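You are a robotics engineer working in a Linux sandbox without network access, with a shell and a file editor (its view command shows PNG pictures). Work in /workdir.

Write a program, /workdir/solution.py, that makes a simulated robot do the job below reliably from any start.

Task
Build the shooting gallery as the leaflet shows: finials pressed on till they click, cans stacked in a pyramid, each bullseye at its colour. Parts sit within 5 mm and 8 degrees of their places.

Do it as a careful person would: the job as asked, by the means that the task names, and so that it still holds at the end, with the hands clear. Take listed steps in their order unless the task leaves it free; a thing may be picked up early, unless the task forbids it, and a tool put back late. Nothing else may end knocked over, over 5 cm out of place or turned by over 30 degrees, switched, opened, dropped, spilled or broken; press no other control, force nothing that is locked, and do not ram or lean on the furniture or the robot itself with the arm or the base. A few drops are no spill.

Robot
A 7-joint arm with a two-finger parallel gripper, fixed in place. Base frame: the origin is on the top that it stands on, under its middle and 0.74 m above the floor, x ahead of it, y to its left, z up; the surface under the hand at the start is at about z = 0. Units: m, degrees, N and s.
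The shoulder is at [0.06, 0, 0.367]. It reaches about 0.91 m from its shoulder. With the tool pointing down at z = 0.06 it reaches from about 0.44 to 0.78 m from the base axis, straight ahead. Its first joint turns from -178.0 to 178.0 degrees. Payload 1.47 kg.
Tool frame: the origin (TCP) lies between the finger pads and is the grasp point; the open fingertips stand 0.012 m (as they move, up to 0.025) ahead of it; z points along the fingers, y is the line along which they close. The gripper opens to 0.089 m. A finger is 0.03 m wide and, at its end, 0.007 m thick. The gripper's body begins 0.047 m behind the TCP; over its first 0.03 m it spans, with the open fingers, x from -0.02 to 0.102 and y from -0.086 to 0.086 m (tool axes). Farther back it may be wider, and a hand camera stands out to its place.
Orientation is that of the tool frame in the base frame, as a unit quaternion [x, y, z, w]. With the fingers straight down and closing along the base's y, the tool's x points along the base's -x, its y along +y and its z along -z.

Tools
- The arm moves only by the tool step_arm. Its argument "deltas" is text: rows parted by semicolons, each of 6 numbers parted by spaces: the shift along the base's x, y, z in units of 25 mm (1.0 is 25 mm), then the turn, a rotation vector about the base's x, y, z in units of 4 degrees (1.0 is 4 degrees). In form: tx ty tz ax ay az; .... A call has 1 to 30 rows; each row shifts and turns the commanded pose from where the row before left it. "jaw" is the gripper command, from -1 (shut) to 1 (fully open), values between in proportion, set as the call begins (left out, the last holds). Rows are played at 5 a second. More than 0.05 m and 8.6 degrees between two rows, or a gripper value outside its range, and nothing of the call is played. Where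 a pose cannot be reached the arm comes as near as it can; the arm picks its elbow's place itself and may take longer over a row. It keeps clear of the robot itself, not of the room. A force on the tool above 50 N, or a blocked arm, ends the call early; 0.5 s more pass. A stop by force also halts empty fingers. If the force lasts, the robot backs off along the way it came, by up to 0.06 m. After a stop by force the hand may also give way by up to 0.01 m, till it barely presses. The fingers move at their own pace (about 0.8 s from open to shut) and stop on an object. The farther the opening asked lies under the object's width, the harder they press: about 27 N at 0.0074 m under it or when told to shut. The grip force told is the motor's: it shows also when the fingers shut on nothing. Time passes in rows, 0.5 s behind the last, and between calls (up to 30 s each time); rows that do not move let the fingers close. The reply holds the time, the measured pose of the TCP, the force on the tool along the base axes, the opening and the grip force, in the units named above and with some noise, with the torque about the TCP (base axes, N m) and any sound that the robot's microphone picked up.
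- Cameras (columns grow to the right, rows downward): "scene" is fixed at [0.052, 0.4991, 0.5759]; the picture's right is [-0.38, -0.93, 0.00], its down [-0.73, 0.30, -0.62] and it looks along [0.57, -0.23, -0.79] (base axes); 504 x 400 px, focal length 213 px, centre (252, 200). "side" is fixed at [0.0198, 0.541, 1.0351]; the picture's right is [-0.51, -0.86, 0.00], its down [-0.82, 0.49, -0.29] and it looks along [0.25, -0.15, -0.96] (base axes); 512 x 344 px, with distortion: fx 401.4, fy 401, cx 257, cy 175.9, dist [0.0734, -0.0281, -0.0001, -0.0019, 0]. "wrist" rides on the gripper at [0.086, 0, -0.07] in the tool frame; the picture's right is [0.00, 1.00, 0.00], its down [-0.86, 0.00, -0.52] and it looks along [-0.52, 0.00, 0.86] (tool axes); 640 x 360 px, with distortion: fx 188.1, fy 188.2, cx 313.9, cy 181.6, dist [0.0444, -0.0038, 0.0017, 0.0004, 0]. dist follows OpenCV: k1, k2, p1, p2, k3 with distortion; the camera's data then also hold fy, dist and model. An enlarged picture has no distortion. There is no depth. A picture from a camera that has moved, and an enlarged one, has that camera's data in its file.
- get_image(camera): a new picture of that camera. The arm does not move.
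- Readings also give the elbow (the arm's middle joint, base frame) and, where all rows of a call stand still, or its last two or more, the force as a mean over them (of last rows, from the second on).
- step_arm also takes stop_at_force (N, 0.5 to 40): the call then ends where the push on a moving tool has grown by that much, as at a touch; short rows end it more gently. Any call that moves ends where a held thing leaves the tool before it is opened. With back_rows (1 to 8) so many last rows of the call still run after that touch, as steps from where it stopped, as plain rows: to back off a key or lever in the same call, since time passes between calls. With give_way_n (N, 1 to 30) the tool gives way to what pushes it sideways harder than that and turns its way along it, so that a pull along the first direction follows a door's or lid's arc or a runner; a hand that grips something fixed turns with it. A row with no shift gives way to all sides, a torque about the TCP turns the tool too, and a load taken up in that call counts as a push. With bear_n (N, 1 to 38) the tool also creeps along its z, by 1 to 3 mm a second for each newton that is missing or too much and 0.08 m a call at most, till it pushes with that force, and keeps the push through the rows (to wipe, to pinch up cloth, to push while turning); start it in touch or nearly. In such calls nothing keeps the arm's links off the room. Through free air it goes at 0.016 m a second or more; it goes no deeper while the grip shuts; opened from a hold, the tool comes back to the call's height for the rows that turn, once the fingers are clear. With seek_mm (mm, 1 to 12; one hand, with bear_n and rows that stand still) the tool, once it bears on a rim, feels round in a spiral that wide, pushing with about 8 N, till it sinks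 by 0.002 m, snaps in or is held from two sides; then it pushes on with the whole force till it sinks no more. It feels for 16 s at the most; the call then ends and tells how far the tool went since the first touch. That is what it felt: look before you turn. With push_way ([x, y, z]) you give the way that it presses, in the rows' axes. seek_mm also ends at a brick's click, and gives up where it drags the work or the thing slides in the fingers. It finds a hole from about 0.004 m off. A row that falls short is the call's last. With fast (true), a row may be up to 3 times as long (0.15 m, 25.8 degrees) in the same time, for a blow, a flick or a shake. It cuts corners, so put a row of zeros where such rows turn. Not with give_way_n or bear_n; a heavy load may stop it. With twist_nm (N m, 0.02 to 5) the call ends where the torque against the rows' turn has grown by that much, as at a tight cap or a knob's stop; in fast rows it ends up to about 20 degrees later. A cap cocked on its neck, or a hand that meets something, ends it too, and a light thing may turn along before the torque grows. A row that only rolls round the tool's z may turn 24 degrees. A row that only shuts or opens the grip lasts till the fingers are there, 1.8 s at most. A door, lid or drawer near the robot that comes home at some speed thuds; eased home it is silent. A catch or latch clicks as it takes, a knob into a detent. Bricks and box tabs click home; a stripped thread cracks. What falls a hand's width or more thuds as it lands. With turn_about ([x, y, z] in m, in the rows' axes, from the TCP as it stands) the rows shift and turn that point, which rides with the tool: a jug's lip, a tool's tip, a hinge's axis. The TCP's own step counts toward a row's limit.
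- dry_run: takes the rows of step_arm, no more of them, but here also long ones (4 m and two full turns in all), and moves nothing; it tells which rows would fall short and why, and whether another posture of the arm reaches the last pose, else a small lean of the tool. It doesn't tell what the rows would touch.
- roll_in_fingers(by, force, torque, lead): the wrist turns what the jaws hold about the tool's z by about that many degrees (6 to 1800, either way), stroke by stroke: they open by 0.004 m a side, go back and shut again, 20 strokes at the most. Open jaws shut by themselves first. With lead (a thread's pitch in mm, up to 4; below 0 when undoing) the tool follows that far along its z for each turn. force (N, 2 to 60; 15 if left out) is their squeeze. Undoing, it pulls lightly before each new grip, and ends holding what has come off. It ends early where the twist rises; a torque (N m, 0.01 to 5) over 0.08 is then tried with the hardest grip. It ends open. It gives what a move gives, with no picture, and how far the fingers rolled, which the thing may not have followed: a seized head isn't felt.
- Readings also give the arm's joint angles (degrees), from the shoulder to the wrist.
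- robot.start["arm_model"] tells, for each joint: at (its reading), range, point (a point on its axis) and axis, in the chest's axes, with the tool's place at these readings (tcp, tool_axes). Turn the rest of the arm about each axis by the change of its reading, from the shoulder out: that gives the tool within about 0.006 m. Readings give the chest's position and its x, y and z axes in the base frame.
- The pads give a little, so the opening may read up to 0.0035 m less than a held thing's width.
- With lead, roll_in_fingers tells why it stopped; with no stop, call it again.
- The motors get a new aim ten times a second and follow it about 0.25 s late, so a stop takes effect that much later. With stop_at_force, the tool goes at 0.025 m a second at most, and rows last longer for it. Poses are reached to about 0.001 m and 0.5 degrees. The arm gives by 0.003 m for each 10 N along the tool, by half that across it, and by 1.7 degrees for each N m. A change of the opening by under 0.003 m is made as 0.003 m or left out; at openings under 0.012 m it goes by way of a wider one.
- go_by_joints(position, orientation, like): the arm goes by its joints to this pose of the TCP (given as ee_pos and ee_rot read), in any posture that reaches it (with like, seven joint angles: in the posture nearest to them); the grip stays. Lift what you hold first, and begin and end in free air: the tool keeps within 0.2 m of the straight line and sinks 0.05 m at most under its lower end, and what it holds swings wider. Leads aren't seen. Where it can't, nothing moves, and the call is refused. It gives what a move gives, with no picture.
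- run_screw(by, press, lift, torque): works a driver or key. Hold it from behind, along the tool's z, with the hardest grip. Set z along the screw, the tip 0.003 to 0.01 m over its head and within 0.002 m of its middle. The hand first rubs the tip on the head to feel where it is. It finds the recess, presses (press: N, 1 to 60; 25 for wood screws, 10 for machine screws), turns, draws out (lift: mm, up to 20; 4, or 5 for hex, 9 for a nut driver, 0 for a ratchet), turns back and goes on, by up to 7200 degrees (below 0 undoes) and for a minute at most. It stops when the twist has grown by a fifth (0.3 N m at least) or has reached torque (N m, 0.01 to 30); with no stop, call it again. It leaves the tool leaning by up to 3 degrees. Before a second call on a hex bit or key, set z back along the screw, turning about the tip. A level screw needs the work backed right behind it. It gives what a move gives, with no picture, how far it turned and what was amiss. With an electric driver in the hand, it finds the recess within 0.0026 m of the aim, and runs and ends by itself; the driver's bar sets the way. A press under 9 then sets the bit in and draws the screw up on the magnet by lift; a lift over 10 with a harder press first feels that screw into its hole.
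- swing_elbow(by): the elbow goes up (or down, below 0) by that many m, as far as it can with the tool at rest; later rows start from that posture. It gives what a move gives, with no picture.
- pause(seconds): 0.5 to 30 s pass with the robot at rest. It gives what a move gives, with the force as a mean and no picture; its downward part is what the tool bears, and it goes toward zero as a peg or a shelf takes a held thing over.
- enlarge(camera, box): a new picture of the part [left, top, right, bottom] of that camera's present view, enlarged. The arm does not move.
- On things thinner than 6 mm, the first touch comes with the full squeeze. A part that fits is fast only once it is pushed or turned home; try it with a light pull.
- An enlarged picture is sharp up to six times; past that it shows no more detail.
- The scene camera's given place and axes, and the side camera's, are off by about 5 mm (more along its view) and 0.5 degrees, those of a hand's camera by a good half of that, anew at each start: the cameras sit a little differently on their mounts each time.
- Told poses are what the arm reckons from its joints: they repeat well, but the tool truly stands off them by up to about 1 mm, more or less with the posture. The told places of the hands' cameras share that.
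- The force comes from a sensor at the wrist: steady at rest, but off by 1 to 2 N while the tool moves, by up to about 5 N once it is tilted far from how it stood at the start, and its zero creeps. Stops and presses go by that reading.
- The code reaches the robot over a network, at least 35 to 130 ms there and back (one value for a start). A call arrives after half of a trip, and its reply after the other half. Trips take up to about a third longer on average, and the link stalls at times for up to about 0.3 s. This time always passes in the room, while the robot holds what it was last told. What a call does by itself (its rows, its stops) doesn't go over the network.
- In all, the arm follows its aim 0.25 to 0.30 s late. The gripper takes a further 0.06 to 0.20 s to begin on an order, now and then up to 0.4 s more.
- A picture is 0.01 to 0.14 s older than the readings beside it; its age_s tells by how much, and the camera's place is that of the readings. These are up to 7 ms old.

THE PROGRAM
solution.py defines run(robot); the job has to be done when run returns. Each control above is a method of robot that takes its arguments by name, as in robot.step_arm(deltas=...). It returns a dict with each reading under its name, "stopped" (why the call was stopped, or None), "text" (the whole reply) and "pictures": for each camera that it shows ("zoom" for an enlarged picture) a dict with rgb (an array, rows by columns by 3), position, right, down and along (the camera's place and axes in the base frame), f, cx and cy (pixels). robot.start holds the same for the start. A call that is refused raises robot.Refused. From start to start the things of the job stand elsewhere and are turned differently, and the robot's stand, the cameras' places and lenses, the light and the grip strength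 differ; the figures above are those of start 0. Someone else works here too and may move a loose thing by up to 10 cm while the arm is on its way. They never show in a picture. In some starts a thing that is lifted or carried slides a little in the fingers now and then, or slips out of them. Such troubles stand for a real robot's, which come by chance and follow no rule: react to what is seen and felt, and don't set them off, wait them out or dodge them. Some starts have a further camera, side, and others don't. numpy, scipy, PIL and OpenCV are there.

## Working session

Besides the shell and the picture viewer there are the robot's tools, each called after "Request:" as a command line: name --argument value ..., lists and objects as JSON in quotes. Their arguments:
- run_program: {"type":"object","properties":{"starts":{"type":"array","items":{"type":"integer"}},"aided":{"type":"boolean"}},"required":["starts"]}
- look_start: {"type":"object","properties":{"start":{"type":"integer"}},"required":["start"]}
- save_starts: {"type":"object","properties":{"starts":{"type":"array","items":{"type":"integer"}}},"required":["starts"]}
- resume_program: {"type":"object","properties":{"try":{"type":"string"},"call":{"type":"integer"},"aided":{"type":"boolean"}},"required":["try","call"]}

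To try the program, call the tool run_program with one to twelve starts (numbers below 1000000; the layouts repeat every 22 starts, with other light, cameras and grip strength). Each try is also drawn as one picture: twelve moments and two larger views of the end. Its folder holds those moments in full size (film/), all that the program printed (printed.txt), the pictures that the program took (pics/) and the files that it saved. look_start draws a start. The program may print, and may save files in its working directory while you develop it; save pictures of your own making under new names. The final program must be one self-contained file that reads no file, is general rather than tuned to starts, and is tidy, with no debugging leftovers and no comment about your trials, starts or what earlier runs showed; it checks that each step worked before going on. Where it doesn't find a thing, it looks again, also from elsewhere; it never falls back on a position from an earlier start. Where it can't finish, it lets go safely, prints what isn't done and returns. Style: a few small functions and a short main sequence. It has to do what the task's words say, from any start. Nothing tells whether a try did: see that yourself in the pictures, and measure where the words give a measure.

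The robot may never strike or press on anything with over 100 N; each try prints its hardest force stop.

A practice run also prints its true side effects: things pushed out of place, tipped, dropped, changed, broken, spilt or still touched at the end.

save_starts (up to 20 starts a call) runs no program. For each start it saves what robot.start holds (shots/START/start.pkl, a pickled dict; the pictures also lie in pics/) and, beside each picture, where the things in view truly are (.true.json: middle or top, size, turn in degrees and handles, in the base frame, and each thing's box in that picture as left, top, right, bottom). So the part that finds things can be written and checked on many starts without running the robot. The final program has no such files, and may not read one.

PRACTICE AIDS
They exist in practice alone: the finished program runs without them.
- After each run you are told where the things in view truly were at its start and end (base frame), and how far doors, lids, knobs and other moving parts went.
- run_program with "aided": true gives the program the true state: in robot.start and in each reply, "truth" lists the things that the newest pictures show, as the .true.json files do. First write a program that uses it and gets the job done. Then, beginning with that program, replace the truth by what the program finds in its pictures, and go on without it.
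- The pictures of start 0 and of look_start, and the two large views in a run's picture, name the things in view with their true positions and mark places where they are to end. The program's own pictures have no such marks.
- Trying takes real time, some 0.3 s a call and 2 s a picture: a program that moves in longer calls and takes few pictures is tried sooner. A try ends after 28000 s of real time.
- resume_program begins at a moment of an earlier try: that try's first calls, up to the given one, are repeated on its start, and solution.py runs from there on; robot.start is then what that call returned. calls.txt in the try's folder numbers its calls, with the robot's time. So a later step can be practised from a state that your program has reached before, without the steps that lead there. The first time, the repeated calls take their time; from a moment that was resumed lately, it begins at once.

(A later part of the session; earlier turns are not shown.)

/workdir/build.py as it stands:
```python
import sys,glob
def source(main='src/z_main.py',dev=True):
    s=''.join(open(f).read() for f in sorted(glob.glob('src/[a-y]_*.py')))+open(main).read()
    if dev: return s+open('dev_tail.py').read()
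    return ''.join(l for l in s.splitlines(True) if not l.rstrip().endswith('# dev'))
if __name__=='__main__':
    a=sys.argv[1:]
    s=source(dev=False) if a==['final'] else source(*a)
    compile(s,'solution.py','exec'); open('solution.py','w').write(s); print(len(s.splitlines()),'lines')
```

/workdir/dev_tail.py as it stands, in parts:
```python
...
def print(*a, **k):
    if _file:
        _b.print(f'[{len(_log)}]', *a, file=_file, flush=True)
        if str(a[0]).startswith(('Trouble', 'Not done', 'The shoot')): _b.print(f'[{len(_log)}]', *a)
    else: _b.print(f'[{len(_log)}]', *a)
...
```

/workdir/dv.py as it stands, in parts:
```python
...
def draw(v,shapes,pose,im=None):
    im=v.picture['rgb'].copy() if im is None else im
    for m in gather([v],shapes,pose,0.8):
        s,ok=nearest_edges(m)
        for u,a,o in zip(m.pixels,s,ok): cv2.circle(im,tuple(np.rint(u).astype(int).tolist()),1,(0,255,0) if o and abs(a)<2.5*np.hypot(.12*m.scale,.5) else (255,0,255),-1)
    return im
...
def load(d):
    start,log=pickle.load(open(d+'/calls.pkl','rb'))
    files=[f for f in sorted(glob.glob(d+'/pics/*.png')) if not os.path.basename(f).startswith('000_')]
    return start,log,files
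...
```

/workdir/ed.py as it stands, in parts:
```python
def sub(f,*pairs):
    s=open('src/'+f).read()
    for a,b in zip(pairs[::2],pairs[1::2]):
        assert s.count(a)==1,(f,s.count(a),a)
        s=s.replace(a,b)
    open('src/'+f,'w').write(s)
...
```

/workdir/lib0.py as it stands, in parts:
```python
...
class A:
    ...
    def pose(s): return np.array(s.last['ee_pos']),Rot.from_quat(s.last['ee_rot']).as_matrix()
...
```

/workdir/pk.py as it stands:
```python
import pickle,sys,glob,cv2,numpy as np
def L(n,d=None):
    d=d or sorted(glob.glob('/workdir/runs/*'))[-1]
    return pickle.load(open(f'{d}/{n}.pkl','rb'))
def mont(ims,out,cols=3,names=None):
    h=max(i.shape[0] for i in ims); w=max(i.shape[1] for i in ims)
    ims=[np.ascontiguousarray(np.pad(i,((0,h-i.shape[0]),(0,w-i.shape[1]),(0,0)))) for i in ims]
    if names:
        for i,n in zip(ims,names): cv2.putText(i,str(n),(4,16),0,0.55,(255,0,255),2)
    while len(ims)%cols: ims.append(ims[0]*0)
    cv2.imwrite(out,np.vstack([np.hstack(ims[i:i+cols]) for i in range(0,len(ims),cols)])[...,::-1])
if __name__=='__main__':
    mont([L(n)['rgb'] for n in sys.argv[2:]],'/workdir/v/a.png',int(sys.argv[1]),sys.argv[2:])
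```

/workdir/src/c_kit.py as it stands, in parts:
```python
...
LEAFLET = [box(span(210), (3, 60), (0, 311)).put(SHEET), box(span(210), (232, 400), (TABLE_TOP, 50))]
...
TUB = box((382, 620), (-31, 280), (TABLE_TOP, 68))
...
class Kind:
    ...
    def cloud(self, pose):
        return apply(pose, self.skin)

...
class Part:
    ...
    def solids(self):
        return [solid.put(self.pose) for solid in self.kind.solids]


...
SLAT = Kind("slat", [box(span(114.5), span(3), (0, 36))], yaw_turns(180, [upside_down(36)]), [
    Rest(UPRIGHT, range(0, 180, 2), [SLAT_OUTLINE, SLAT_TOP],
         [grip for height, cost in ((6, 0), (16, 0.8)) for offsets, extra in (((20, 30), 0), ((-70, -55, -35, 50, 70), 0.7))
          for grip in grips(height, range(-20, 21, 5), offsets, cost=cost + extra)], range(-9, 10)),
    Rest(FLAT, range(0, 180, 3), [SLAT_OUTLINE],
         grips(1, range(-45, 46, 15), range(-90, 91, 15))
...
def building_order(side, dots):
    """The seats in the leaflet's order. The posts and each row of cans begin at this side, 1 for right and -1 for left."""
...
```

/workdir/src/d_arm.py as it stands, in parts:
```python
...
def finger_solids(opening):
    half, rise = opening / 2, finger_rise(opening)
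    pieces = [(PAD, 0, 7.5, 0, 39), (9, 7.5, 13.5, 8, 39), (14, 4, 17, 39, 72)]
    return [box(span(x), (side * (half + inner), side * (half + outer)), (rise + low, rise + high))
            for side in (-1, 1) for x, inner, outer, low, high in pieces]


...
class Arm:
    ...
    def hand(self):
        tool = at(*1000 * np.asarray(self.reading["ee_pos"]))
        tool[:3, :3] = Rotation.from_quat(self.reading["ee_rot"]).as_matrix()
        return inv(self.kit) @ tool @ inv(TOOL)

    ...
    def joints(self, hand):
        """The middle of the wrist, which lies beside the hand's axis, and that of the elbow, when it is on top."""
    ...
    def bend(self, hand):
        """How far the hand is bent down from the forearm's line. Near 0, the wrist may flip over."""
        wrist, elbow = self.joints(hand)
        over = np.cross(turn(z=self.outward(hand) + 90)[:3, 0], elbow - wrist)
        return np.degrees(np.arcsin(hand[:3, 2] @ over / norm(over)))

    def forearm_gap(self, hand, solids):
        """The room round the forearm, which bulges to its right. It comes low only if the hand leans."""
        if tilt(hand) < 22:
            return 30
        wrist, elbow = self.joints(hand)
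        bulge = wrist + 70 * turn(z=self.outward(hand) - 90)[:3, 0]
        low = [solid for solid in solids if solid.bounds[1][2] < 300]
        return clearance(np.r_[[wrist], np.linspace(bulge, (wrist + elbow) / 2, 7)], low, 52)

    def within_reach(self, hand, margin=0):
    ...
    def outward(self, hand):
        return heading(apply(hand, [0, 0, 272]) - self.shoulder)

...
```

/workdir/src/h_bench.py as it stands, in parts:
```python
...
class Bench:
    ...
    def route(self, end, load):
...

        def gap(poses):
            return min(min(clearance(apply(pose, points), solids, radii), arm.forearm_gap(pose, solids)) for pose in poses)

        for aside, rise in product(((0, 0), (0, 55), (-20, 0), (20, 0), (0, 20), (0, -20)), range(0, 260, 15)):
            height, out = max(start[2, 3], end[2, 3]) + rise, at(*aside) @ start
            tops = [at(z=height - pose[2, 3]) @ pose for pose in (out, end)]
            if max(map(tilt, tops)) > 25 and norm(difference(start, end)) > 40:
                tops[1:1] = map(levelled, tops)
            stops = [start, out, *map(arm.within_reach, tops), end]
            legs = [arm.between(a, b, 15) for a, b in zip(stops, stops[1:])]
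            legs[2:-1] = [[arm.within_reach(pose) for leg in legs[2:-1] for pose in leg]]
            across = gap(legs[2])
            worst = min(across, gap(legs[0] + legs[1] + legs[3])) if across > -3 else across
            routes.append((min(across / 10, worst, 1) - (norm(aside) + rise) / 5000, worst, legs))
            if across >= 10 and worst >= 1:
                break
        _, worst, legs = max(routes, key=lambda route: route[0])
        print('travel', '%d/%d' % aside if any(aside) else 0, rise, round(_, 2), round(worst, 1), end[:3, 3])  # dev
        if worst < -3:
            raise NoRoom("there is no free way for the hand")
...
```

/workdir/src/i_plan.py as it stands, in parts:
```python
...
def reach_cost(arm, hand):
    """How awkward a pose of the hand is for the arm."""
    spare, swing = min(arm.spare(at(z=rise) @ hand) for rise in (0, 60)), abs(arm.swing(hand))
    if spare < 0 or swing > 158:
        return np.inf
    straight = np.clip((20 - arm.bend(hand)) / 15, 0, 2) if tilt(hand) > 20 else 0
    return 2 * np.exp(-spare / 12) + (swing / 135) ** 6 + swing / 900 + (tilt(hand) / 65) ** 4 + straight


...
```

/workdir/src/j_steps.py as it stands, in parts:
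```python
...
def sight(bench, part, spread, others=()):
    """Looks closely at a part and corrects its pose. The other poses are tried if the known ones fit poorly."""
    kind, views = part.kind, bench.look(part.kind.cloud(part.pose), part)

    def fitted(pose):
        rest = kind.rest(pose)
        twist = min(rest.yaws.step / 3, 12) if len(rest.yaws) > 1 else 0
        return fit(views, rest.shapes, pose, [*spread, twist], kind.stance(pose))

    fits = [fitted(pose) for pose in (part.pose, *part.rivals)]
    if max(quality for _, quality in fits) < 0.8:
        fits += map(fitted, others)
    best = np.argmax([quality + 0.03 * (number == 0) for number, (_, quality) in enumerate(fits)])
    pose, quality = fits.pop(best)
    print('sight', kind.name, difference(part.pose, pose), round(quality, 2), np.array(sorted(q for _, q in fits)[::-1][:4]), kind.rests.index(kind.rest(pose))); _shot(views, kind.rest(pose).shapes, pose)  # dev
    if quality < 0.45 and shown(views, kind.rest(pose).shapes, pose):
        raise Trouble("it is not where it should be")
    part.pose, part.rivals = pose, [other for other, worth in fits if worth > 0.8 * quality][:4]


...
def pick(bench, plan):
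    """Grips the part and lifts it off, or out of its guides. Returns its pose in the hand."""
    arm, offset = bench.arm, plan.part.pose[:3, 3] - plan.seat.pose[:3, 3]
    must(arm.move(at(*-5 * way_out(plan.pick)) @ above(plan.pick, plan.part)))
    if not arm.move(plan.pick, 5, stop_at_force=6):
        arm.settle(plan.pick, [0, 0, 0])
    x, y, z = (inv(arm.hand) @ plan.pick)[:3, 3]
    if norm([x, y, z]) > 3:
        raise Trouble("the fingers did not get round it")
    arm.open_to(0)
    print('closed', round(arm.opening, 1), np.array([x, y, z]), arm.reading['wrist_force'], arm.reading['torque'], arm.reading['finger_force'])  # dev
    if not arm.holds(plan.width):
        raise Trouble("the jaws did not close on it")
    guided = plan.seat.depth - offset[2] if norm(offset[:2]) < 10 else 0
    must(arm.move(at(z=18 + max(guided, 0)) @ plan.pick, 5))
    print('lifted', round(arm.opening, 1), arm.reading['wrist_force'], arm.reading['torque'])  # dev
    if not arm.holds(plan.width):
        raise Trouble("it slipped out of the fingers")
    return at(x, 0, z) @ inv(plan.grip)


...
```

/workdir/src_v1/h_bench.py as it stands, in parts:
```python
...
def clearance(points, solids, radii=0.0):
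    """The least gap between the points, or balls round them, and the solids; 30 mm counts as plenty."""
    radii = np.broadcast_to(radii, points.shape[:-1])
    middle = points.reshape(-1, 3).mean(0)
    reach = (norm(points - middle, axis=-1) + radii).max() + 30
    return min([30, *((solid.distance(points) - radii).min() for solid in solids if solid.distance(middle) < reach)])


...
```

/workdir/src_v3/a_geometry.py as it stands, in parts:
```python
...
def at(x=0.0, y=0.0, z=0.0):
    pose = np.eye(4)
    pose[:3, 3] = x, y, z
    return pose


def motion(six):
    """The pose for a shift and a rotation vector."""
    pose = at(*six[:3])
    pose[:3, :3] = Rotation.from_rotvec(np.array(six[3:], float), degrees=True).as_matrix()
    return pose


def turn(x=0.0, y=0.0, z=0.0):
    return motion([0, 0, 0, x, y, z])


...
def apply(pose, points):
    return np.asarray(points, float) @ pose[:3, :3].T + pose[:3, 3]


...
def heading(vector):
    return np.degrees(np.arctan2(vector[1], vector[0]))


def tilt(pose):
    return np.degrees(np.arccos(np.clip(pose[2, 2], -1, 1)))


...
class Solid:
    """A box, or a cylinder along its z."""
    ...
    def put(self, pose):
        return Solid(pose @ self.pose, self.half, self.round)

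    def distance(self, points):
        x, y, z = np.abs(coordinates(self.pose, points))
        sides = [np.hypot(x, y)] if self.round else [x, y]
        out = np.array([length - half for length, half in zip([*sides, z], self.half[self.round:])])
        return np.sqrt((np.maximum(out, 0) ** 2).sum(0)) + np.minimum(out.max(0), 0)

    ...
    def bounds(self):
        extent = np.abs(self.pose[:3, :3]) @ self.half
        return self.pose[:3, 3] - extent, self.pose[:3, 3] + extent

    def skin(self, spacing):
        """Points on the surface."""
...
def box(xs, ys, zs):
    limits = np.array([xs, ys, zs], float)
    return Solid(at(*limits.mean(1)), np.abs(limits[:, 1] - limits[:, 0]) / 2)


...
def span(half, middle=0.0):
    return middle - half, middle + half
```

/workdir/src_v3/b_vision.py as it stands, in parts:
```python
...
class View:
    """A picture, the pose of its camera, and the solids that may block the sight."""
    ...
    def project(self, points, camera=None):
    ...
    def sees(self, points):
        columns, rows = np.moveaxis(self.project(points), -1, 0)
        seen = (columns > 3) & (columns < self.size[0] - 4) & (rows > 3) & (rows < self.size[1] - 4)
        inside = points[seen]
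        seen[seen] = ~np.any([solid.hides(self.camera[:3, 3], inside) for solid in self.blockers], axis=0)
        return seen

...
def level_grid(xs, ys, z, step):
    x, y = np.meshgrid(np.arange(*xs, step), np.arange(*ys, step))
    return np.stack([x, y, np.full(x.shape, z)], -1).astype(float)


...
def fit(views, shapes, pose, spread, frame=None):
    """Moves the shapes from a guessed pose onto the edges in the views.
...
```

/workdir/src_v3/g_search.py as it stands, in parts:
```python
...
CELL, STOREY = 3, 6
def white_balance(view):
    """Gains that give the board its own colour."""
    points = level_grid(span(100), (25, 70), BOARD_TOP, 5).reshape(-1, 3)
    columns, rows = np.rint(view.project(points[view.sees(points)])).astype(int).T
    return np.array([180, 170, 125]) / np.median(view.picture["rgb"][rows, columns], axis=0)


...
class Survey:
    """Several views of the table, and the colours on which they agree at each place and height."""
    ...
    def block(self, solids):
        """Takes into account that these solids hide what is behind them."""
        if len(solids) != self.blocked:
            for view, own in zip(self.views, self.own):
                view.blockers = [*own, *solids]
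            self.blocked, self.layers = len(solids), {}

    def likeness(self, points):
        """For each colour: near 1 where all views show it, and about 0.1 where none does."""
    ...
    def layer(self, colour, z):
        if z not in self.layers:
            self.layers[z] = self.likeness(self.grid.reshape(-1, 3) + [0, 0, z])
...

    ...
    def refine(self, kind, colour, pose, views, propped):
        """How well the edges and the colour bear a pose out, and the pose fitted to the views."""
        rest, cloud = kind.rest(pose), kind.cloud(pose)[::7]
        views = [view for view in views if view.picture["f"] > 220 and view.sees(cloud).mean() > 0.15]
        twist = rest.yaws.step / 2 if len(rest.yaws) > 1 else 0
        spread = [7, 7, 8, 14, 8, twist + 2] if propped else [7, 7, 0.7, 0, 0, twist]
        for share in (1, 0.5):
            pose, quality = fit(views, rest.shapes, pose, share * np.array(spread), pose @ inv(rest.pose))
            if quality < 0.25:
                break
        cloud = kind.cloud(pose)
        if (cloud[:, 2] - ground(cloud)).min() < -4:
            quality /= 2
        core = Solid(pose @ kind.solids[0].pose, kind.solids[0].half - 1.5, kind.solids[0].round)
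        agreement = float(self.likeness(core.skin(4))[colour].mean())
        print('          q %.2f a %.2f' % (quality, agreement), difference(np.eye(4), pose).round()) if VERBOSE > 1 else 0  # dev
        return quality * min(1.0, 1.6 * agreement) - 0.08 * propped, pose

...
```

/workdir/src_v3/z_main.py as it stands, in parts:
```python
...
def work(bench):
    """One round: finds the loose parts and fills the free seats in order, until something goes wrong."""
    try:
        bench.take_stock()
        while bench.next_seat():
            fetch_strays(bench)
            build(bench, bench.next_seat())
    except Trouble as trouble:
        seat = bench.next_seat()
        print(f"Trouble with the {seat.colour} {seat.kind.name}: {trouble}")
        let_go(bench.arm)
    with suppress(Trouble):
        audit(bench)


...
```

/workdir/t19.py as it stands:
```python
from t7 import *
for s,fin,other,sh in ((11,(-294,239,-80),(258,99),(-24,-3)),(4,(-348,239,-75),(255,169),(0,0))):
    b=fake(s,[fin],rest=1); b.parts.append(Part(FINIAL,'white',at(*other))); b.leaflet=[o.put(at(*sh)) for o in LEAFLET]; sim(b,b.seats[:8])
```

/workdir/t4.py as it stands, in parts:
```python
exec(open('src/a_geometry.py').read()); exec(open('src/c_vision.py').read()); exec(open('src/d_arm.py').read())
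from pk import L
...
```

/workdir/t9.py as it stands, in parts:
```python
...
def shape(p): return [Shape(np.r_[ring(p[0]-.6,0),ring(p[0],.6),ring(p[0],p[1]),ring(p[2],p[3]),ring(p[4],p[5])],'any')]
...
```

```bash
cd /workdir && rm -rf src_v4 && cp -r src src_v4 && cat ed.py && python3 - <<'E'
from ed import *
sub('d_arm.py','''    def forearm_gap(self, hand, solids):
        """The room round the forearm, which bulges to its right. It comes low only if the hand leans."""
        if tilt(hand) < 22:
            return 30
        wrist, elbow = self.joints(hand)
        bulge = wrist + 70 * turn(z=self.outward(hand) - 90)[:3, 0]
        low = [solid for solid in solids if solid.bounds[1][2] < 300]
        return clearance(np.r_[[wrist], np.linspace(bulge, (wrist + elbow) / 2, 7)], low, 52)
''','''    def forearm_gap(self, hand, solids, drift=0):
        """The room round the forearm, if the elbow may drift sideways by so many degrees.

        The forearm bulges to one side at the wrist. It comes low only if the hand leans.
        """
        if tilt(hand) < 22:
            return 30
        wrist, elbow = self.joints(hand)
        bulge, axis = 0.9 * np.cross(hand[:3, 2], wrist - hand[:3, 3]), (wrist - self.shoulder) / norm(wrist - self.shoulder)
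        middles = [apply(motion([*wrist, *axis * angle]), (elbow - wrist) / 2) for angle in {-drift, 0, drift}]
        points = np.concatenate([[wrist], *(np.linspace(wrist + bulge, middle, 7) for middle in middles)])
        return clearance(points, [solid for solid in solids if solid.bounds[1][2] < 300], 52)
''')
sub('h_bench.py','''        def gap(poses):
            return min(min(clearance(apply(pose, points), solids, radii), arm.forearm_gap(pose, solids)) for pose in poses)
''','''        def gap(poses, drift=0):
            return min(min(clearance(apply(pose, points), solids, radii), arm.forearm_gap(pose, solids, drift)) for pose in poses)
''','across = gap(legs[2])','across = gap(legs[2], 80)')
sub('i_plan.py','np.clip((20 - arm.bend(hand)) / 15, 0, 2)','np.clip((20 - arm.bend(hand)) / 7, 0, 4)')
E
python3 t23.py; python3 t19.py
```

```text
def sub(f,*pairs):
    s=open('src/'+f).read()
    for a,b in zip(pairs[::2],pairs[1::2]):
        assert s.count(a)==1,(f,s.count(a),a)
        s=s.replace(a,b)
    open('src/'+f,'w').write(s)
def cut(f,a,b,new):
    s=open('src/'+f).read(); i=s.index(a); j=s.index(b,i+1) if b else len(s)
    open('src/'+f,'w').write(s[:i]+new+s[j:])
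11 cost 10.814466343641497 pick [-296.64  246.08    1.81] reach 2.2332313610263728 room 2.79777673525617 bend 21.827249355277797 37.43961473996055 tilt 50.00000000000003 112.0
    1.23 1.21 [ -80. -185.] -78 -128 tilt 50 bend 51 81 119
    1.38 1.36 [  -0. -185.] -78 -132 tilt 50 bend 51 75 164
    1.56 1.54 [-167. -182.] -123 -83 tilt 50 bend 13 51 144
    1.78 1.78 [-153. -168.] 57 133 tilt 50 bend 54 101 20
    1.83 1.83 [-240. -165.] 102 92 tilt 50 bend 28 64 15
    1.85 1.85 [-290.  130.] -168 -52 tilt 50 bend 10 36 59
    1.93 1.91 [ -87. -182.] -123 -88 tilt 50 bend 10 51 150
    2.84 2.01 [  -7. -182.] -123 -95 tilt 50 bend 10 51 162
    3.45 3.45 [ -73. -168.] 57 134 tilt 50 bend 57 87 10
    4.38 4.38 [-250. -175.] -168 -24 tilt 50 bend -25 30 83
    4.39 4.39 [-170. -175.] -168 -27 tilt 50 bend -34 40 75
    4.46 4.46 [-247. -168.] 147 40 tilt 50 bend -16 32 56
    4.51 4.51 [-167. -168.] 147 41 tilt 50 bend -24 39 51
    4.53 4.53 [ -87. -168.] 147 44 tilt 50 bend -31 47 51
4 cost 5.775074336100515 pick [-353.95  243.95    0.55] reach 1.0878078229614485 room 2.978452648309435e-05 bend 22.388035780507487 22.38811698235624 tilt 39.99999999999999 145.0
    0.49 0.49 [-213. -168.] 85 105 tilt 40 bend 40 63 126
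    0.5 0.5 [-293. -168.] 85 104 tilt 40 bend 46 73 49
    0.51 0.51 [-133. -168.] 85 107 tilt 40 bend 34 56 202
    0.51 0.51 [-290.  130.] -140 -84 tilt 40 bend 40 65 27
    0.55 0.55 [ -53. -168.] 85 109 tilt 40 bend 29 51 216
    0.59 0.58 [-147. -182.] -95 -111 tilt 40 bend 38 60 188
    0.67 0.67 [ -67. -182.] -95 -116 tilt 40 bend 35 55 237
    1.8 1.8 [-130. -175.] 40 144 tilt 40 bend 67 85 96
    1.84 1.84 [ -50. -175.] 40 145 tilt 40 bend 62 74 174
    1.86 1.81 [-310. -175.] -140 -59 tilt 40 bend 9 33 155
    1.97 1.97 [-300. -165.] 130 57 tilt 40 bend 8 32 158
    2.21 2.21 [-210. -175.] 40 144 tilt 40 bend 65 101 18
    2.24 2.24 [ -60. -185.] -50 -151 tilt 40 bend 67 77 161
    2.35 2.35 [-287.  137.] 175 -33 tilt 40 bend 5 19 112
post wood r 0 c1.0 | pick [-210.  136.   93.] yaw -90 tilt 10 st 40 gap 30 | place seat yaw 90 tilt 10 gap 30 0.1s 
FETCH finial white r 1 c10.8 | pick [-297.  246.    2.] yaw 112 tilt 50 st 1 gap 1.5 | place [ -80. -185.   -0.] yaw -78 tilt 50 gap 10.9 1.2s  
post wood r 0 c0.6 | pick [210. 136.  90.] yaw 0 tilt 0 st 153 gap 30 | place seat yaw 180 tilt 0 gap 30 0.1s 
slat green r 0 c0.8 | pick [-20. 123.   8.] yaw 180 tilt 10 st 185 gap 8.9 | place seat yaw 180 tilt 10 gap 9.2 0.2s 
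slat teal r 0 c6.8 | pick [-335.   -9.   10.] yaw 88 tilt 13 st 5 gap 18.5 | place seat yaw 180 tilt 10 gap 6.6 0.7s 
slat blue r 0 c0.6 | pick [-20. 163.   5.] yaw 180 tilt 0 st 147 gap 14.7 | place seat yaw 180 tilt 0 gap 6.6 0.1s 
beam red r 0 c4.6 | pick [335.  61.   4.] yaw 90 tilt 6 st 84 gap 2.8 | place seat yaw 180 tilt 0 gap 13.8 0.3s 
finial white r 1 c5.7 | pick [ -80. -177.   -2.] yaw 90 tilt 30 st 120 gap 14.4 | place [-240. -175.  -11.] yaw 90 tilt 60 gap 30 2.3s 
finial white r 0 c1.0 | pick [-243. -180.   -5.] yaw -120 tilt 10 st 55 gap 30 | place seat yaw 150 tilt 10 gap 4.9 1.0s 
finial white r 0 c0.9 | pick [260.  93.   7.] yaw 110 tilt 15 st 75 gap 14.8 | place seat yaw 130 tilt 15 gap 5.8 1.0s 
FETCH finial white r 1 c7.4 | pick [-351.  246.    2.] yaw 117 tilt 50 st 7 gap 6.2 | place [-300. -165.   -0.] yaw 102 tilt 50 gap 30 1.4s  
post wood r 0 c0.1 | pick [210. 136.  90.] yaw 90 tilt 0 st 162 gap 30 | place seat yaw 90 tilt 0 gap 30 0.0s 
post wood r 0 c0.1 | pick [-210.  136.   90.] yaw -180 tilt 0 st 63 gap 30 | place seat yaw 180 tilt 0 gap 30 0.0s 
slat green r 0 c0.8 | pick [-20. 123.   8.] yaw 180 tilt 10 st 239 gap 8.9 | place seat yaw 180 tilt 10 gap 9.2 0.2s 
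slat teal r 0 c1.8 | pick [-335.   46.    9.] yaw 90 tilt 15 st 13 gap 9.5 | place seat yaw 180 tilt 15 gap 6.6 0.3s 
slat blue r 0 c0.7 | pick [-20. 163.   5.] yaw 180 tilt 0 st 182 gap 17.4 | place seat yaw 180 tilt 0 gap 6.6 0.1s 
beam red r 0 c4.6 | pick [335.  61.   4.] yaw 90 tilt 6 st 82 gap 2.8 | place seat yaw 180 tilt 0 gap 13.8 0.6s  route(0/55,0,0.99,18.3)
finial white r 1 c3.4 | pick [-300. -169.    1.] yaw -90 tilt 45 st 56 gap 30 | place [-300. -175.  -11.] yaw 110 tilt 45 gap 30 3.0s 
finial white r 0 c0.9 | pick [-302. -181.   -4.] yaw -110 tilt 15 st 55 gap 30 | place seat yaw 150 tilt 15 gap 5.7 1.1s 
finial white r 0 c0.9 | pick [258. 174.   7.] yaw 60 tilt 15 st 241 gap 13.2 | place seat yaw 50 tilt 15 gap 5.8 1.4s 
```

```bash
cd /workdir && ls shots | tr '\n' ' ' && (time python3 t7.py -q $(seq 0 10) > v/t7a.txt 2>&1 & python3 t7.py -q $(seq 11 21) > v/t7b.txt 2>&1; wait) 2>&1 | grep real; cat v/t7a.txt v/t7b.txt | grep -E "start|TROUBLE|NOROUTE| c[0-9][0-9]\.|Error" | cut -c1-170
```

```text
0 1 10 11 12 13 14 15 16 17 18 19 2 3 4 5 6 7 8 9 real	8m53.548s
start 0 [ 395. -227.  356.]
finial white TROUBLE there is no way to grip it [array([-338.,  248.,   -1.])] 1.4s
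start 1 [ 335. -237.  356.]
start 2 [ 235. -287.  356.]
start 3 [ 335. -287.  356.]
finial white TROUBLE there is no way to grip it [array([-354.,  235.,   -1.])] 1.7s
start 4 [ 335. -237.  356.]
start 5 [-263.04 -244.7   356.  ]
start 6 [ 335. -287.  356.]
finial white TROUBLE there is no way to grip it [array([-335.,  242.,   -0.])] 1.6s
start 7 [ 385. -237.  356.]
finial white TROUBLE there is no way to grip it [array([-338.,  247.,   -0.])] 1.6s
start 8 [ 352.14 -244.7   356.  ]
start 9 [-263.04 -244.7   356.  ]
start 10 [ 285. -287.  356.]
start 11 [ 395. -227.  356.]
finial white TROUBLE there is no way to grip it [array([-352.,  233.,   -1.])] 1.4s
start 12 [-263.04 -244.7   356.  ]
start 13 [ 285. -287.  356.]
start 14 [ 285. -287.  356.]
finial white r 1 c10.4 | pick [228. 195.  -1.] yaw 90 tilt 30 st 171 gap 2.7 | place [-180. -165.   -0.] yaw -130 tilt 30 gap 26.9 52.9s 
start 15 [ 335. -237.  356.]
start 16 [-263.04 -244.7   356.  ]
start 17 [ 335. -237.  356.]
start 18 [ 235. -287.  356.]
start 19 [ 235. -287.  356.]
finial white r 1 c12.0 | pick [226. 199.   6.] yaw 88 tilt 50 st 171 gap 6.3 | place [-220. -165.   -0.] yaw 25 tilt 50 gap 30 61.1s 
    b=fake(s); print('start',s,b.arm.shoulder); sim(b)
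    d,R,o=startinfo(s); arm=FA(type('R',(),{'start':d})); arm.kit=at(o[0]*1000,o[1]*1000,11); arm.kit[:3,:3]=R; arm.hand=arm.within_reach(FRONT,25)
  File "/workdir/geo.py", line 35, in startinfo
    d=pickle.load(open(f'/workdir/shots/{s}/start.pkl','rb'))
FileNotFoundError: [Errno 2] No such file or directory: '/workdir/shots/20/start.pkl'
```

```bash
cd /workdir && for d in runs/01[578]* runs/02*; do echo "${d#runs/}: $(grep -h -E 'Trouble|Not done' $d/log.txt | sed -E 's/Trouble with the //; s/it slipped out of the fingers/SLIP/; s/the arm was stopped in row [0-9]+: //; s/it is not where it should be/MOVED/' | cut -c1-75 | uniq -f1 -c | sed 's/^ *//' | tr '\n' ';')"; done | cut -c1-400
```

```text
015_start13: 1 [344] white finial: it does not go in;1 [479] white finial: MOVED;1 [585] white finial: none was found;1 [721] white finial: MOVED;1 [802] white finial: none was found;1 [803] Not done: white finial, orange can, orange can, orange can, orange ca;
015_start2: 
015_start4: 5 [257] white finial: there is no way to grip it;1 [510] Not done: white finial, orange can, orange can, orange can, orange ca;
015_start5: 
017_start1: 4 [41] wood post: there is no free way for the hand;1 [126] Not done: wood post, wood post, green slat, teal slat, blue slat, red;
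017_start13: 1 [322] white finial: the held thing left the tool;2 [376] white finial: there is no free way for the hand;1 [512] white finial: the held thing left the tool;1 [570] white finial: there is no free way for the hand;1 [571] Not done: white finial, white finial, orange can, orange can, orange ;
017_start3: 1 [303] orange can: MOVED;1 [448] orange can: the held thing left the tool;
017_start4: 4 [42] wood post: there is no free way for the hand;1 [126] Not done: wood post, wood post, green slat, teal slat, blue slat, red;
017_start6: 1 [416] orange can: MOVED;
017_start8: 1 [434] orange can: MOVED;
018_start1: 
018_start10: 
018_start13: 
018_start14: 1 [490] yellow bullseye: the held thing left the tool;1 [663] blue bullseye: the held thing left the tool;
018_start15: 1 [152] teal slat: the held thing left the tool;8 [252] teal slat: there is no way to grip it;1 [848] Not done: teal slat, blue slat, red beam, white finial, white finial,;
018_start16: 1 [267] red beam: MOVED;
018_start19: 
018_start4: 1 [89] wood post: MOVED;9 [315] white finial: there is no way to grip it;1 [651] Not done: white finial, orange can, orange can, orange can, orange ca;
020_start22: 
020_start23: 1 [206] red beam: MOVED;
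020_start24: 1 [210] red beam: MOVED;
020_start25: 
020_start26: 
020_start27: 1 [646] blue bullseye: the held thing left the tool;
020_start28: 1 [212] red beam: the fingers did not get round it;
020_start29: 
021_start30: 1 [231] blue slat: it does not go in;2 [401] white finial: the held thing left the tool;8 [712] white finial: none was found;1 [1618] Not done: white finial, orange can, orange can, orange can, orange c;
021_start31: 
021_start32: 
021_start33: 9 [263] white finial: there is no way to grip it;1 [570] Not done: white finial, orange can, orange can, orange can, orange ca;
021_start34: 1 [552] orange can: the held thing left the tool;
021_start35: 1 [260] white finial: MOVED;1 [340] white finial: the held thing left the tool;1 [635] orange can: the held thing left the tool;
021_start36: 
021_start37: 1 [462] orange can: MOVED;
022_start20: 
022_start21: 
022_start33: 1 [442] orange can: MOVED;
022_start36: 1 [276] white finial: MOVED;
022_start39: 
022_start40: 
022_start48: 
022_start55: 
```

```bash
cd /workdir && ls runs/019_start*/s0*.pkl runs/018_start15/s0*.pkl | tr '\n' ' '; cat x/dropslat.py; cat t17.py t18.py; for s in 0 5 10 15; do grep -h -E "Trouble|drop" runs/019_start$s/log.txt | head -4 | cut -c1-140; done
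```

```text
runs/018_start15/s0226.pkl runs/018_start15/s0323.pkl runs/018_start15/s0408.pkl runs/018_start15/s0493.pkl runs/018_start15/s0578.pkl runs/018_start15/s0664.pkl runs/018_start15/s0749.pkl runs/018_start15/s0834.pkl runs/019_start0/s0288.pkl runs/019_start0/s0404.pkl runs/019_start0/s0507.pkl runs/019_start0/s0610.pkl runs/019_start0/s0712.pkl runs/019_start0/s0815.pkl runs/019_start0/s0918.pkl runs/019_start10/s0198.pkl runs/019_start10/s0291.pkl runs/019_start10/s0371.pkl runs/019_start10/s0450.pkl runs/019_start10/s0532.pkl runs/019_start10/s0612.pkl runs/019_start10/s0692.pkl runs/019_start10/s0773.pkl runs/019_start15/s0231.pkl runs/019_start15/s0331.pkl runs/019_start15/s0416.pkl runs/019_start15/s0501.pkl runs/019_start15/s0587.pkl runs/019_start15/s0672.pkl runs/019_start15/s0759.pkl runs/019_start15/s0846.pkl runs/019_start2/s0230.pkl runs/019_start2/s0316.pkl runs/019_start5/s0347.pkl runs/019_start5/s0458.pkl runs/019_start5/s0547.pkl runs/019_start5/s0635.pkl runs/019_start5/s0724.pkl runs/019_start5/s0812.pkl runs/019_start5/s0901.pkl runs/019_start5/s0989.pkl runs/019_start9/s0242.pkl # ---------------------------------------------------------------- the job

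def work(bench):
    """One round: finds the loose parts and fills the free seats in order, until something goes wrong."""
    try:
        bench.take_stock()
        while bench.next_seat():
            fetch_strays(bench)
            build(bench, bench.next_seat())
    except Trouble as trouble:
        seat = bench.next_seat()
        print(f"Trouble with the {seat.colour} {seat.kind.name}: {trouble}")
        let_go(bench.arm)
    with suppress(Trouble):
        audit(bench)


def run(robot):
    arm = Arm(robot)
    try:
        board_view = find_board(arm)
        calibrate(arm)
    except Trouble as trouble:
        print(f"Nothing was built: {trouble}")
        return
    bench, rounds = Bench(arm, board_view), Counter()
    while bench.next_seat() and rounds[bench.next_seat()] < 8:
        rounds[bench.next_seat()] += 1
        work(bench)
    missing = [f"{seat.colour} {seat.kind.name}" for seat in bench.seats if not seat.part]
    print("Not done: " + ", ".join(missing) if missing else "The shooting gallery is built.")


_place, _count = place, Counter()
def place(bench, plan, held):
    arm, seat = bench.arm, plan.seat
    rnd = np.random.default_rng(int(abs(arm.mount[0, 3]) * 1e4))
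    which = [2 + int(rnd.integers(3))]
    if seat in bench.seats and bench.seats.index(seat) in which and not _count[seat]:
        _count[seat] += 1
        legs = bench.route(at(z=plan.drop + seat.depth + 30) @ seat.pose @ inv(held), (plan.part, held))
        poses = legs[0] + legs[1] + legs[2]
        n = int(len(poses) * rnd.uniform(0.3, 0.9))
        arm.follow(poses[:n]); arm.open_to(30)
        print('Trouble: test drop', plan.part.kind.name, difference(np.eye(4), arm.hand @ held).round())
        raise Trouble('test')
    return _place(bench, plan, held)
_leaflet = leaflet
def leaflet(side, dots):
    return _leaflet(side, dots)[:6]
from dv import *
V,k,m=survey_of(sys.argv[1]); grid=level_grid(span(600),(-420,400),0,1.0)
acc=np.zeros(grid.shape); w=np.zeros(grid.shape[:2])
for v in V:
    px=v.project(grid).astype(np.float32); ok=v.sees(grid); d=v.camera[:3,3]-grid
    q=ok*(d[...,2]/norm(d,axis=-1))**12*v.picture['f']**2
    im=cv2.remap(v.picture['rgb'],px[...,0],px[...,1],cv2.INTER_LINEAR); b=q>w; acc[b]=im[b]; w[b]=q[b]
cv2.imwrite('v/a.png',acc[::-1,:,::-1].astype(np.uint8))
from t7 import *
import t7
def sim2(b,seat):
    for _ in range(4):
        t=time.time()
        try: pl=make_plan(b,seat)
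        except Trouble as e: print('TROUBLE',e,'%.1fs'%(time.time()-t)); return
        rt=go(b,above(pl.pick,pl.part),pl.width+SLACK); b.arm.hand=at(z=18)@pl.pick
        rt+=go(b,at(z=pl.drop+pl.seat.depth+30)@pl.seat.pose@pl.grip,pl.width,(pl.part,inv(pl.grip)))
        show(b,pl,seat,t,rt); pl.part.pose=pl.seat.pose; b.arm.hand=above(pl.seat.pose@pl.grip,pl.part); b.arm.opening=release_opening(pl.width)
        if pl.seat is seat: return
if __name__=='__main__':
  for s,n,six in [(15,3,[-308,27,5,13,14,89]),(0,3,[-308,27,5,13,14,89]),(5,4,[0,-175,-11,0,0,10]),(2,2,[-30,-50,18,0,0,5]),(8,4,[0,125,0,0,0,3])]:
    b=fake(s,[(-249,113,0),(271,155,0)],rest=0); prebuild(b,n); print('start',s)
    b.loose(SLAT,b.seats[n].colour)[0].pose=motion(six)@FLAT; sim2(b,b.seats[n])
[161] Trouble: test drop slat [-334.   74.   19.   -8.    7.  -90.]
[161] Trouble with the teal slat: test
[212] Trouble with the teal slat: the arm was stopped in row 11: the held thing left the tool
[329] Trouble with the teal slat: none was found
[75] Trouble with the wood post: the arm was stopped in row 8: the held thing left the tool
[132] Trouble with the wood post: the arm was stopped in row 7: the held thing left the tool
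[269] Trouble: test drop slat [-58.  56. 174.   0.  -0.  15.]
[269] Trouble with the teal slat: test
[131] Trouble: test drop slat [  0.  81. 173.   0.  -0.   0.]
[131] Trouble with the green slat: test
[225] Trouble with the green slat: none was found
[305] Trouble with the green slat: none was found
[159] Trouble: test drop slat [-118.   40.  173.   -0.    0.  -33.]
[159] Trouble with the teal slat: test
[259] Trouble with the teal slat: none was found
[345] Trouble with the teal slat: none was found
```

```bash
cd /workdir && cat > t24.py <<'E'
from dv import *
def survey2(f):
    V,k,m,seated=pickle.load(open(f,'rb'))
    return [View(p,c,h,[s.put(h) for s in (*finger_solids(89),box((-20,27),span(89),(70,165)))]) for p,c,h in V],k,m,seated
def top(V):
    grid=level_grid(span(480),(-300,330),0,1.0)
    acc=np.zeros(grid.shape); w=np.zeros(grid.shape[:2])
    for v in V:
        px=v.project(grid).astype(np.float32); ok=v.sees(grid); d=v.camera[:3,3]-grid
        q=ok*(d[...,2]/norm(d,axis=-1))**12*v.picture['f']**2
        im=cv2.remap(v.picture['rgb'],px[...,0],px[...,1],cv2.INTER_LINEAR); b=q>w; acc[b]=im[b]; w[b]=q[b]
    return acc[::-1,:,::-1].astype(np.uint8)
CASES=[('019_start0/s0288','teal'),('019_start5/s0347','teal'),('019_start10/s0198','green'),('019_start15/s0231','teal'),('018_start15/s0226','teal'),('019_start2/s0230',None)]
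if __name__=='__main__':
    ims=[top(survey2('runs/%s.pkl'%c)[0]) for c,_ in CASES[:4]]
    cv2.imwrite('v/a.png',np.vstack([np.hstack(ims[:2]),np.hstack(ims[2:])]))
E
python3 t24.py
```

```text
(no output)
```

View /workdir/v/a.png

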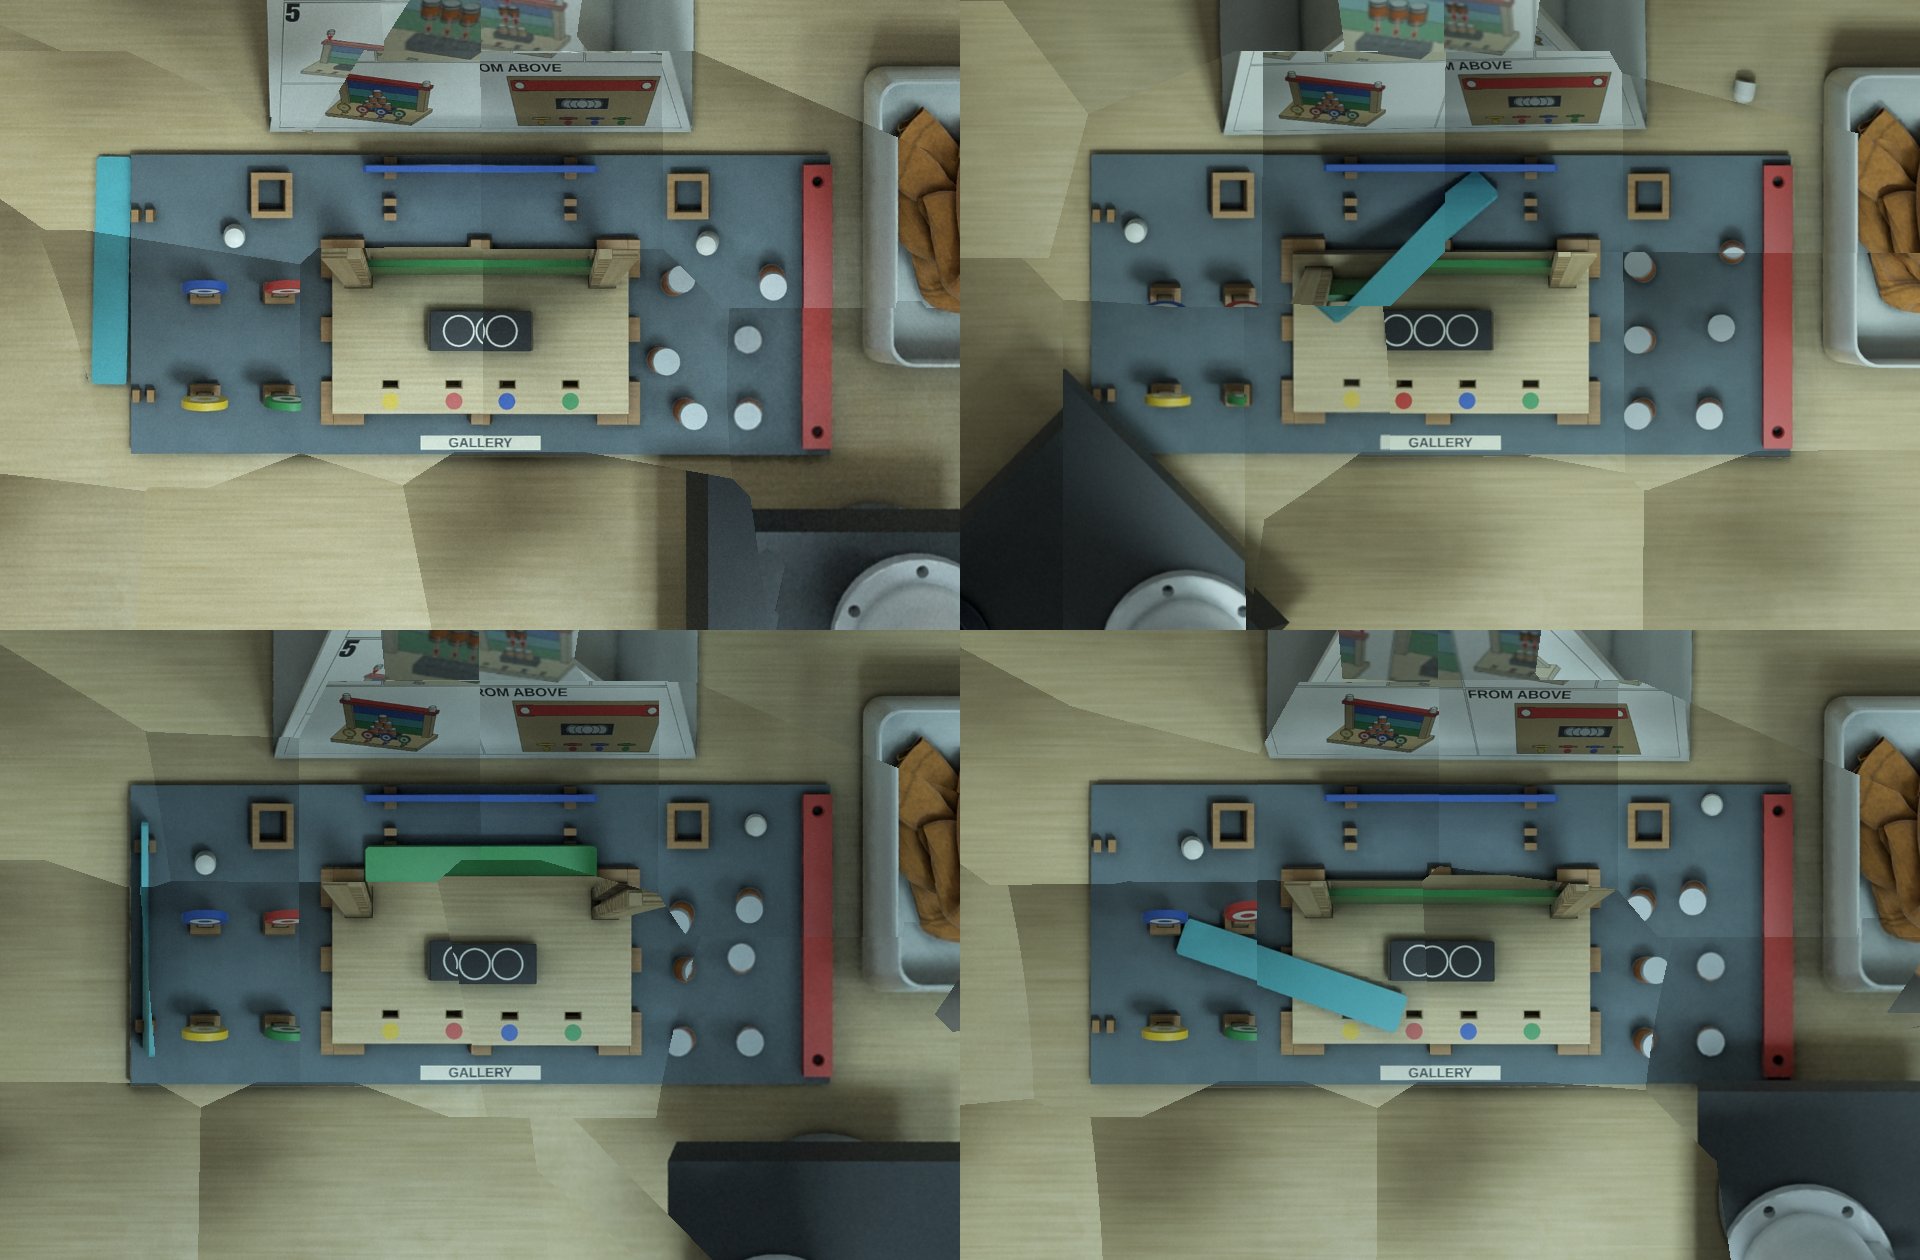

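```bash
cd /workdir && cat > t25.py <<'E'
from t24 import *
import dv
def slanting(self,kind,colour,known):
    body=kind.solids[0]; random=np.random.default_rng(0)
    points=np.concatenate([(self.grid+[0,0,z])[self.layer(colour,z)>0.6] for z in range(5,150,2*STOREY)])
    points=points[np.min([s.distance(points) for s in known],axis=0)>6]
    print(len(points),np.percentile(points,[1,50,99],axis=0).round().tolist())
    best=[]
    for a,b in random.choice(points,(300,2)):
        way=(b-a)/(norm(b-a)+1e-9); along=(points-(a+b)/2)@way
        near=points[(norm(np.cross(points-a,way),axis=1)<24)&(abs(along)<body.half[0]+40)]
        best=max(best,near,key=len)
    mid=best.mean(0); u,s,vt=np.linalg.svd(best-mid,full_matrices=False); way=vt[0]
    print(len(best),mid,way,s/np.sqrt(len(best)))
    return [at(*mid)@turn(z=heading(way))@turn(y=-np.degrees(np.arcsin(way[2])))@turn(x=roll)@inv(body.pose) for roll in range(0,180,30)]
for c,col in CASES[int(sys.argv[1]):int(sys.argv[2])]:
    V,k,m,seated=survey2('runs/%s.pkl'%c); 
    g=white_balance(max(V[1::2],key=lambda v:v.sees(level_grid(span(100),(25,70),18,5)).mean()-norm(v.camera[:2,3])/1000))
    seats=building_order(1,['red']*4); known=[s.put(p) for i,p in seated for s in seats[i].kind.solids]
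    t=time.time(); S=Survey(V,g); S.block([TUB]+[s for s in known if s.bounds[1][2]>70])
    poses=slanting(S,SLAT,col,known+LEAFLET); print(c,'t',time.time()-t)
    out=[]
    for p in poses:
        rest=SLAT.rest(p); cloud=SLAT.cloud(p)[::7]; views=[v for v in S.views if v.picture['f']>220 and v.sees(cloud).mean()>0.15]
        for share in (1,0.5,0.3):
            p,q=fit(views,rest.shapes,p,share*np.array([15,8,10,15,5,3]),p@SLAT.solids[0].pose@inv(rest.pose)@at(*rest.pose[:3,3]))
        core=Solid(p@SLAT.solids[0].pose,SLAT.solids[0].half-1.5); a=float(S.likeness(core.skin(4))[col].mean())
        print('   q %.2f a %.2f'%(q,a),len(views),(p@SLAT.solids[0].pose)[:3,3].round(1),'axis',p[:3,0].round(2),'normal',p[:3,1].round(2),'t %.0f'%(time.time()-t)); out.append((q*a,p,views))
    _,p,views=max(out,key=lambda o:o[0])
    mont([draw(v,SLAT.rest(p).shapes,p) for v in views[:4]],'v/s%s.png'%c[9:11].strip('/'),2) if 0 else None
E
(python3 t25.py 0 2 > v/t7a.txt 2>&1 & python3 t25.py 2 5 > v/t7b.txt 2>&1; wait); cat v/t7a.txt v/t7b.txt; cat pk.py
```

```text
3068 [[-387.0, -49.0, -6.0], [-366.0, 74.0, 6.0], [-306.0, 167.0, 149.0]]
2125 [-366.     52.49    9.26] [-0.04 -1.   -0.04] [60.03 11.77  7.88]
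019_start0/s0288 t 4.472813129425049
   q 0.41 a 0.44 5 [-354.    58.    37.1] axis [-0.04 -1.   -0.04] normal [ 0.9  -0.05  0.42] t 5
   q 0.82 a 0.85 5 [-371.5   59.7  -10.5] axis [-0.02 -1.    0.  ] normal [ 0.21 -0.    0.98] t 6
   q 0.91 a 0.95 5 [-370.4   58.8   -5.8] axis [-0.02 -1.    0.01] normal [-0.21  0.02  0.98] t 6
   q 0.91 a 0.95 5 [-370.4   58.8   -5.8] axis [-0.02 -1.    0.01] normal [-0.21  0.02  0.98] t 7
   q 0.91 a 0.95 5 [-370.4   58.8   -5.8] axis [-0.02 -1.    0.01] normal [-0.21  0.02  0.98] t 7
   q 0.91 a 0.95 5 [-370.4   58.8   -5.8] axis [-0.02 -1.    0.01] normal [-0.21  0.02  0.98] t 8
2997 [[-111.0, 11.0, 5.0], [-24.0, 89.0, 47.0], [60.0, 149.0, 149.0]]
2192 [-25.68  85.88  48.25] [-0.71 -0.6   0.37] [61.12 11.78  8.34]
019_start5/s0347 t 3.9728572368621826
   q 0.32 a 0.75 4 [-32.   91.8  23.3] axis [-0.71 -0.61  0.35] normal [ 0.7  -0.58  0.41] t 4
   q 0.58 a 0.81 4 [-13.9  96.3  37.2] axis [-0.72 -0.61  0.34] normal [0.13 0.36 0.92] t 5
   q 0.56 a 0.78 5 [-17.6  92.5  43.2] axis [-0.71 -0.61  0.36] normal [0.3  0.2  0.93] t 5
   q 0.74 a 0.92 5 [-33.8  79.2  43.9] axis [-0.72 -0.6   0.34] normal [0.01 0.48 0.88] t 5
   q 0.75 a 0.92 4 [-33.8  79.2  43.9] axis [-0.72 -0.6   0.34] normal [0.01 0.48 0.88] t 6
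   q 0.70 a 0.88 4 [-23.6  87.8  39.6] axis [-0.72 -0.61  0.33] normal [-0.01  0.48  0.87] t 6
4028 [[-201.0, -67.0, 5.0], [-3.0, 101.0, 29.0], [108.0, 137.0, 155.0]]
2672 [-2.97 99.16 22.05] [1.   0.01 0.03] [61.88 12.07  8.86]
019_start10/s0198 t 4.4896934032440186
   q 0.52 a 0.79 7 [-1.9 87.5 34.7] axis [ 1. -0.  0.] normal [ 0.    0.96 -0.28] t 5
   q 0.90 a 0.97 5 [ 0.2 98.8 18. ] axis [1. 0. 0.] normal [-0.    0.22  0.98] t 6
   q 0.88 a 0.97 5 [ 0.3 99.1 17.2] axis [1. 0. 0.] normal [-0.    0.19  0.98] t 7
   q 0.89 a 0.97 5 [ 0.4 99.1 17.1] axis [ 1.  0. -0.] normal [0.   0.19 0.98] t 7
   q 0.89 a 0.97 5 [ 0.4 99.1 17.1] axis [ 1.  0. -0.] normal [0.   0.19 0.98] t 7
   q 0.89 a 0.97 5 [ 0.4 99.1 17.1] axis [ 1.  0. -0.] normal [0.   0.19 0.98] t 8
3721 [[-252.0, -55.0, 5.0], [-144.0, -16.0, 35.0], [-51.0, 29.0, 167.0]]
2331 [-158.54  -11.56   31.03] [-0.93  0.32 -0.17] [61.89 12.13  8.17]
019_start15/s0231 t 3.926163911819458
   q 0.42 a 0.68 4 [-147.    -3.6    6.6] axis [-0.94  0.32 -0.07] normal [-0.33 -0.93  0.19] t 4
   q 0.81 a 0.84 4 [-151.6  -14.3   21.9] axis [-0.94  0.32 -0.08] normal [-0.1  -0.05  0.99] t 5
   q 0.79 a 0.85 4 [-152.1  -14.4   21.6] axis [-0.94  0.32 -0.08] normal [-0.12 -0.12  0.99] t 5
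   q 0.79 a 0.85 4 [-152.1  -14.4   21.6] axis [-0.94  0.32 -0.08] normal [-0.12 -0.12  0.99] t 6
   q 0.79 a 0.85 4 [-152.1  -14.5   21.6] axis [-0.94  0.32 -0.08] normal [-0.12 -0.11  0.99] t 6
   q 0.78 a 0.85 4 [-152.   -14.5   21.4] axis [-0.94  0.32 -0.08] normal [-0.11 -0.09  0.99] t 6
3112 [[-324.0, -85.0, 5.0], [-306.0, 65.0, 17.0], [-291.0, 143.0, 138.0]]
2235 [-308.27   31.18   20.46] [-0.02 -1.   -0.06] [62.02 11.62  8.44]
018_start15/s0226 t 3.232337474822998
   q 0.59 a 0.80 7 [-307.2   42.7    9.7] axis [-0. -1. -0.] normal [ 0.26 -0.    0.97] t 4
   q 0.66 a 0.83 7 [-307.2   27.6    9.6] axis [-0. -1. -0.] normal [ 0.25 -0.    0.97] t 4
   q 0.64 a 0.80 7 [-306.6   44.4   11. ] axis [-0. -1. -0.] normal [ 0.41 -0.    0.91] t 5
   q 0.75 a 0.84 7 [-306.7   27.3   11. ] axis [-0. -1. -0.] normal [ 0.42 -0.    0.91] t 5
   q 0.75 a 0.84 7 [-306.7   27.3   11. ] axis [-0. -1. -0.] normal [ 0.42 -0.    0.91] t 5
   q 0.63 a 0.82 7 [-307.    27.6    6.3] axis [-0.   -1.   -0.01] normal [-0.05 -0.01  1.  ] t 5
import pickle,sys,glob,cv2,numpy as np
def L(n,d=None):
    d=d or sorted(glob.glob('/workdir/runs/*'))[-1]
    return pickle.load(open(f'{d}/{n}.pkl','rb'))
def mont(ims,out,cols=3,names=None):
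    h=max(i.shape[0] for i in ims); w=max(i.shape[1] for i in ims)
    ims=[np.ascontiguousarray(np.pad(i,((0,h-i.shape[0]),(0,w-i.shape[1]),(0,0)))) for i in ims]
    if names:
        for i,n in zip(ims,names): cv2.putText(i,str(n),(4,16),0,0.55,(255,0,255),2)
    while len(ims)%cols: ims.append(ims[0]*0)
    cv2.imwrite(out,np.vstack([np.hstack(ims[i:i+cols]) for i in range(0,len(ims),cols)])[...,::-1])
if __name__=='__main__':
    mont([L(n)['rgb'] for n in sys.argv[2:]],'/workdir/v/a.png',int(sys.argv[1]),sys.argv[2:])
```

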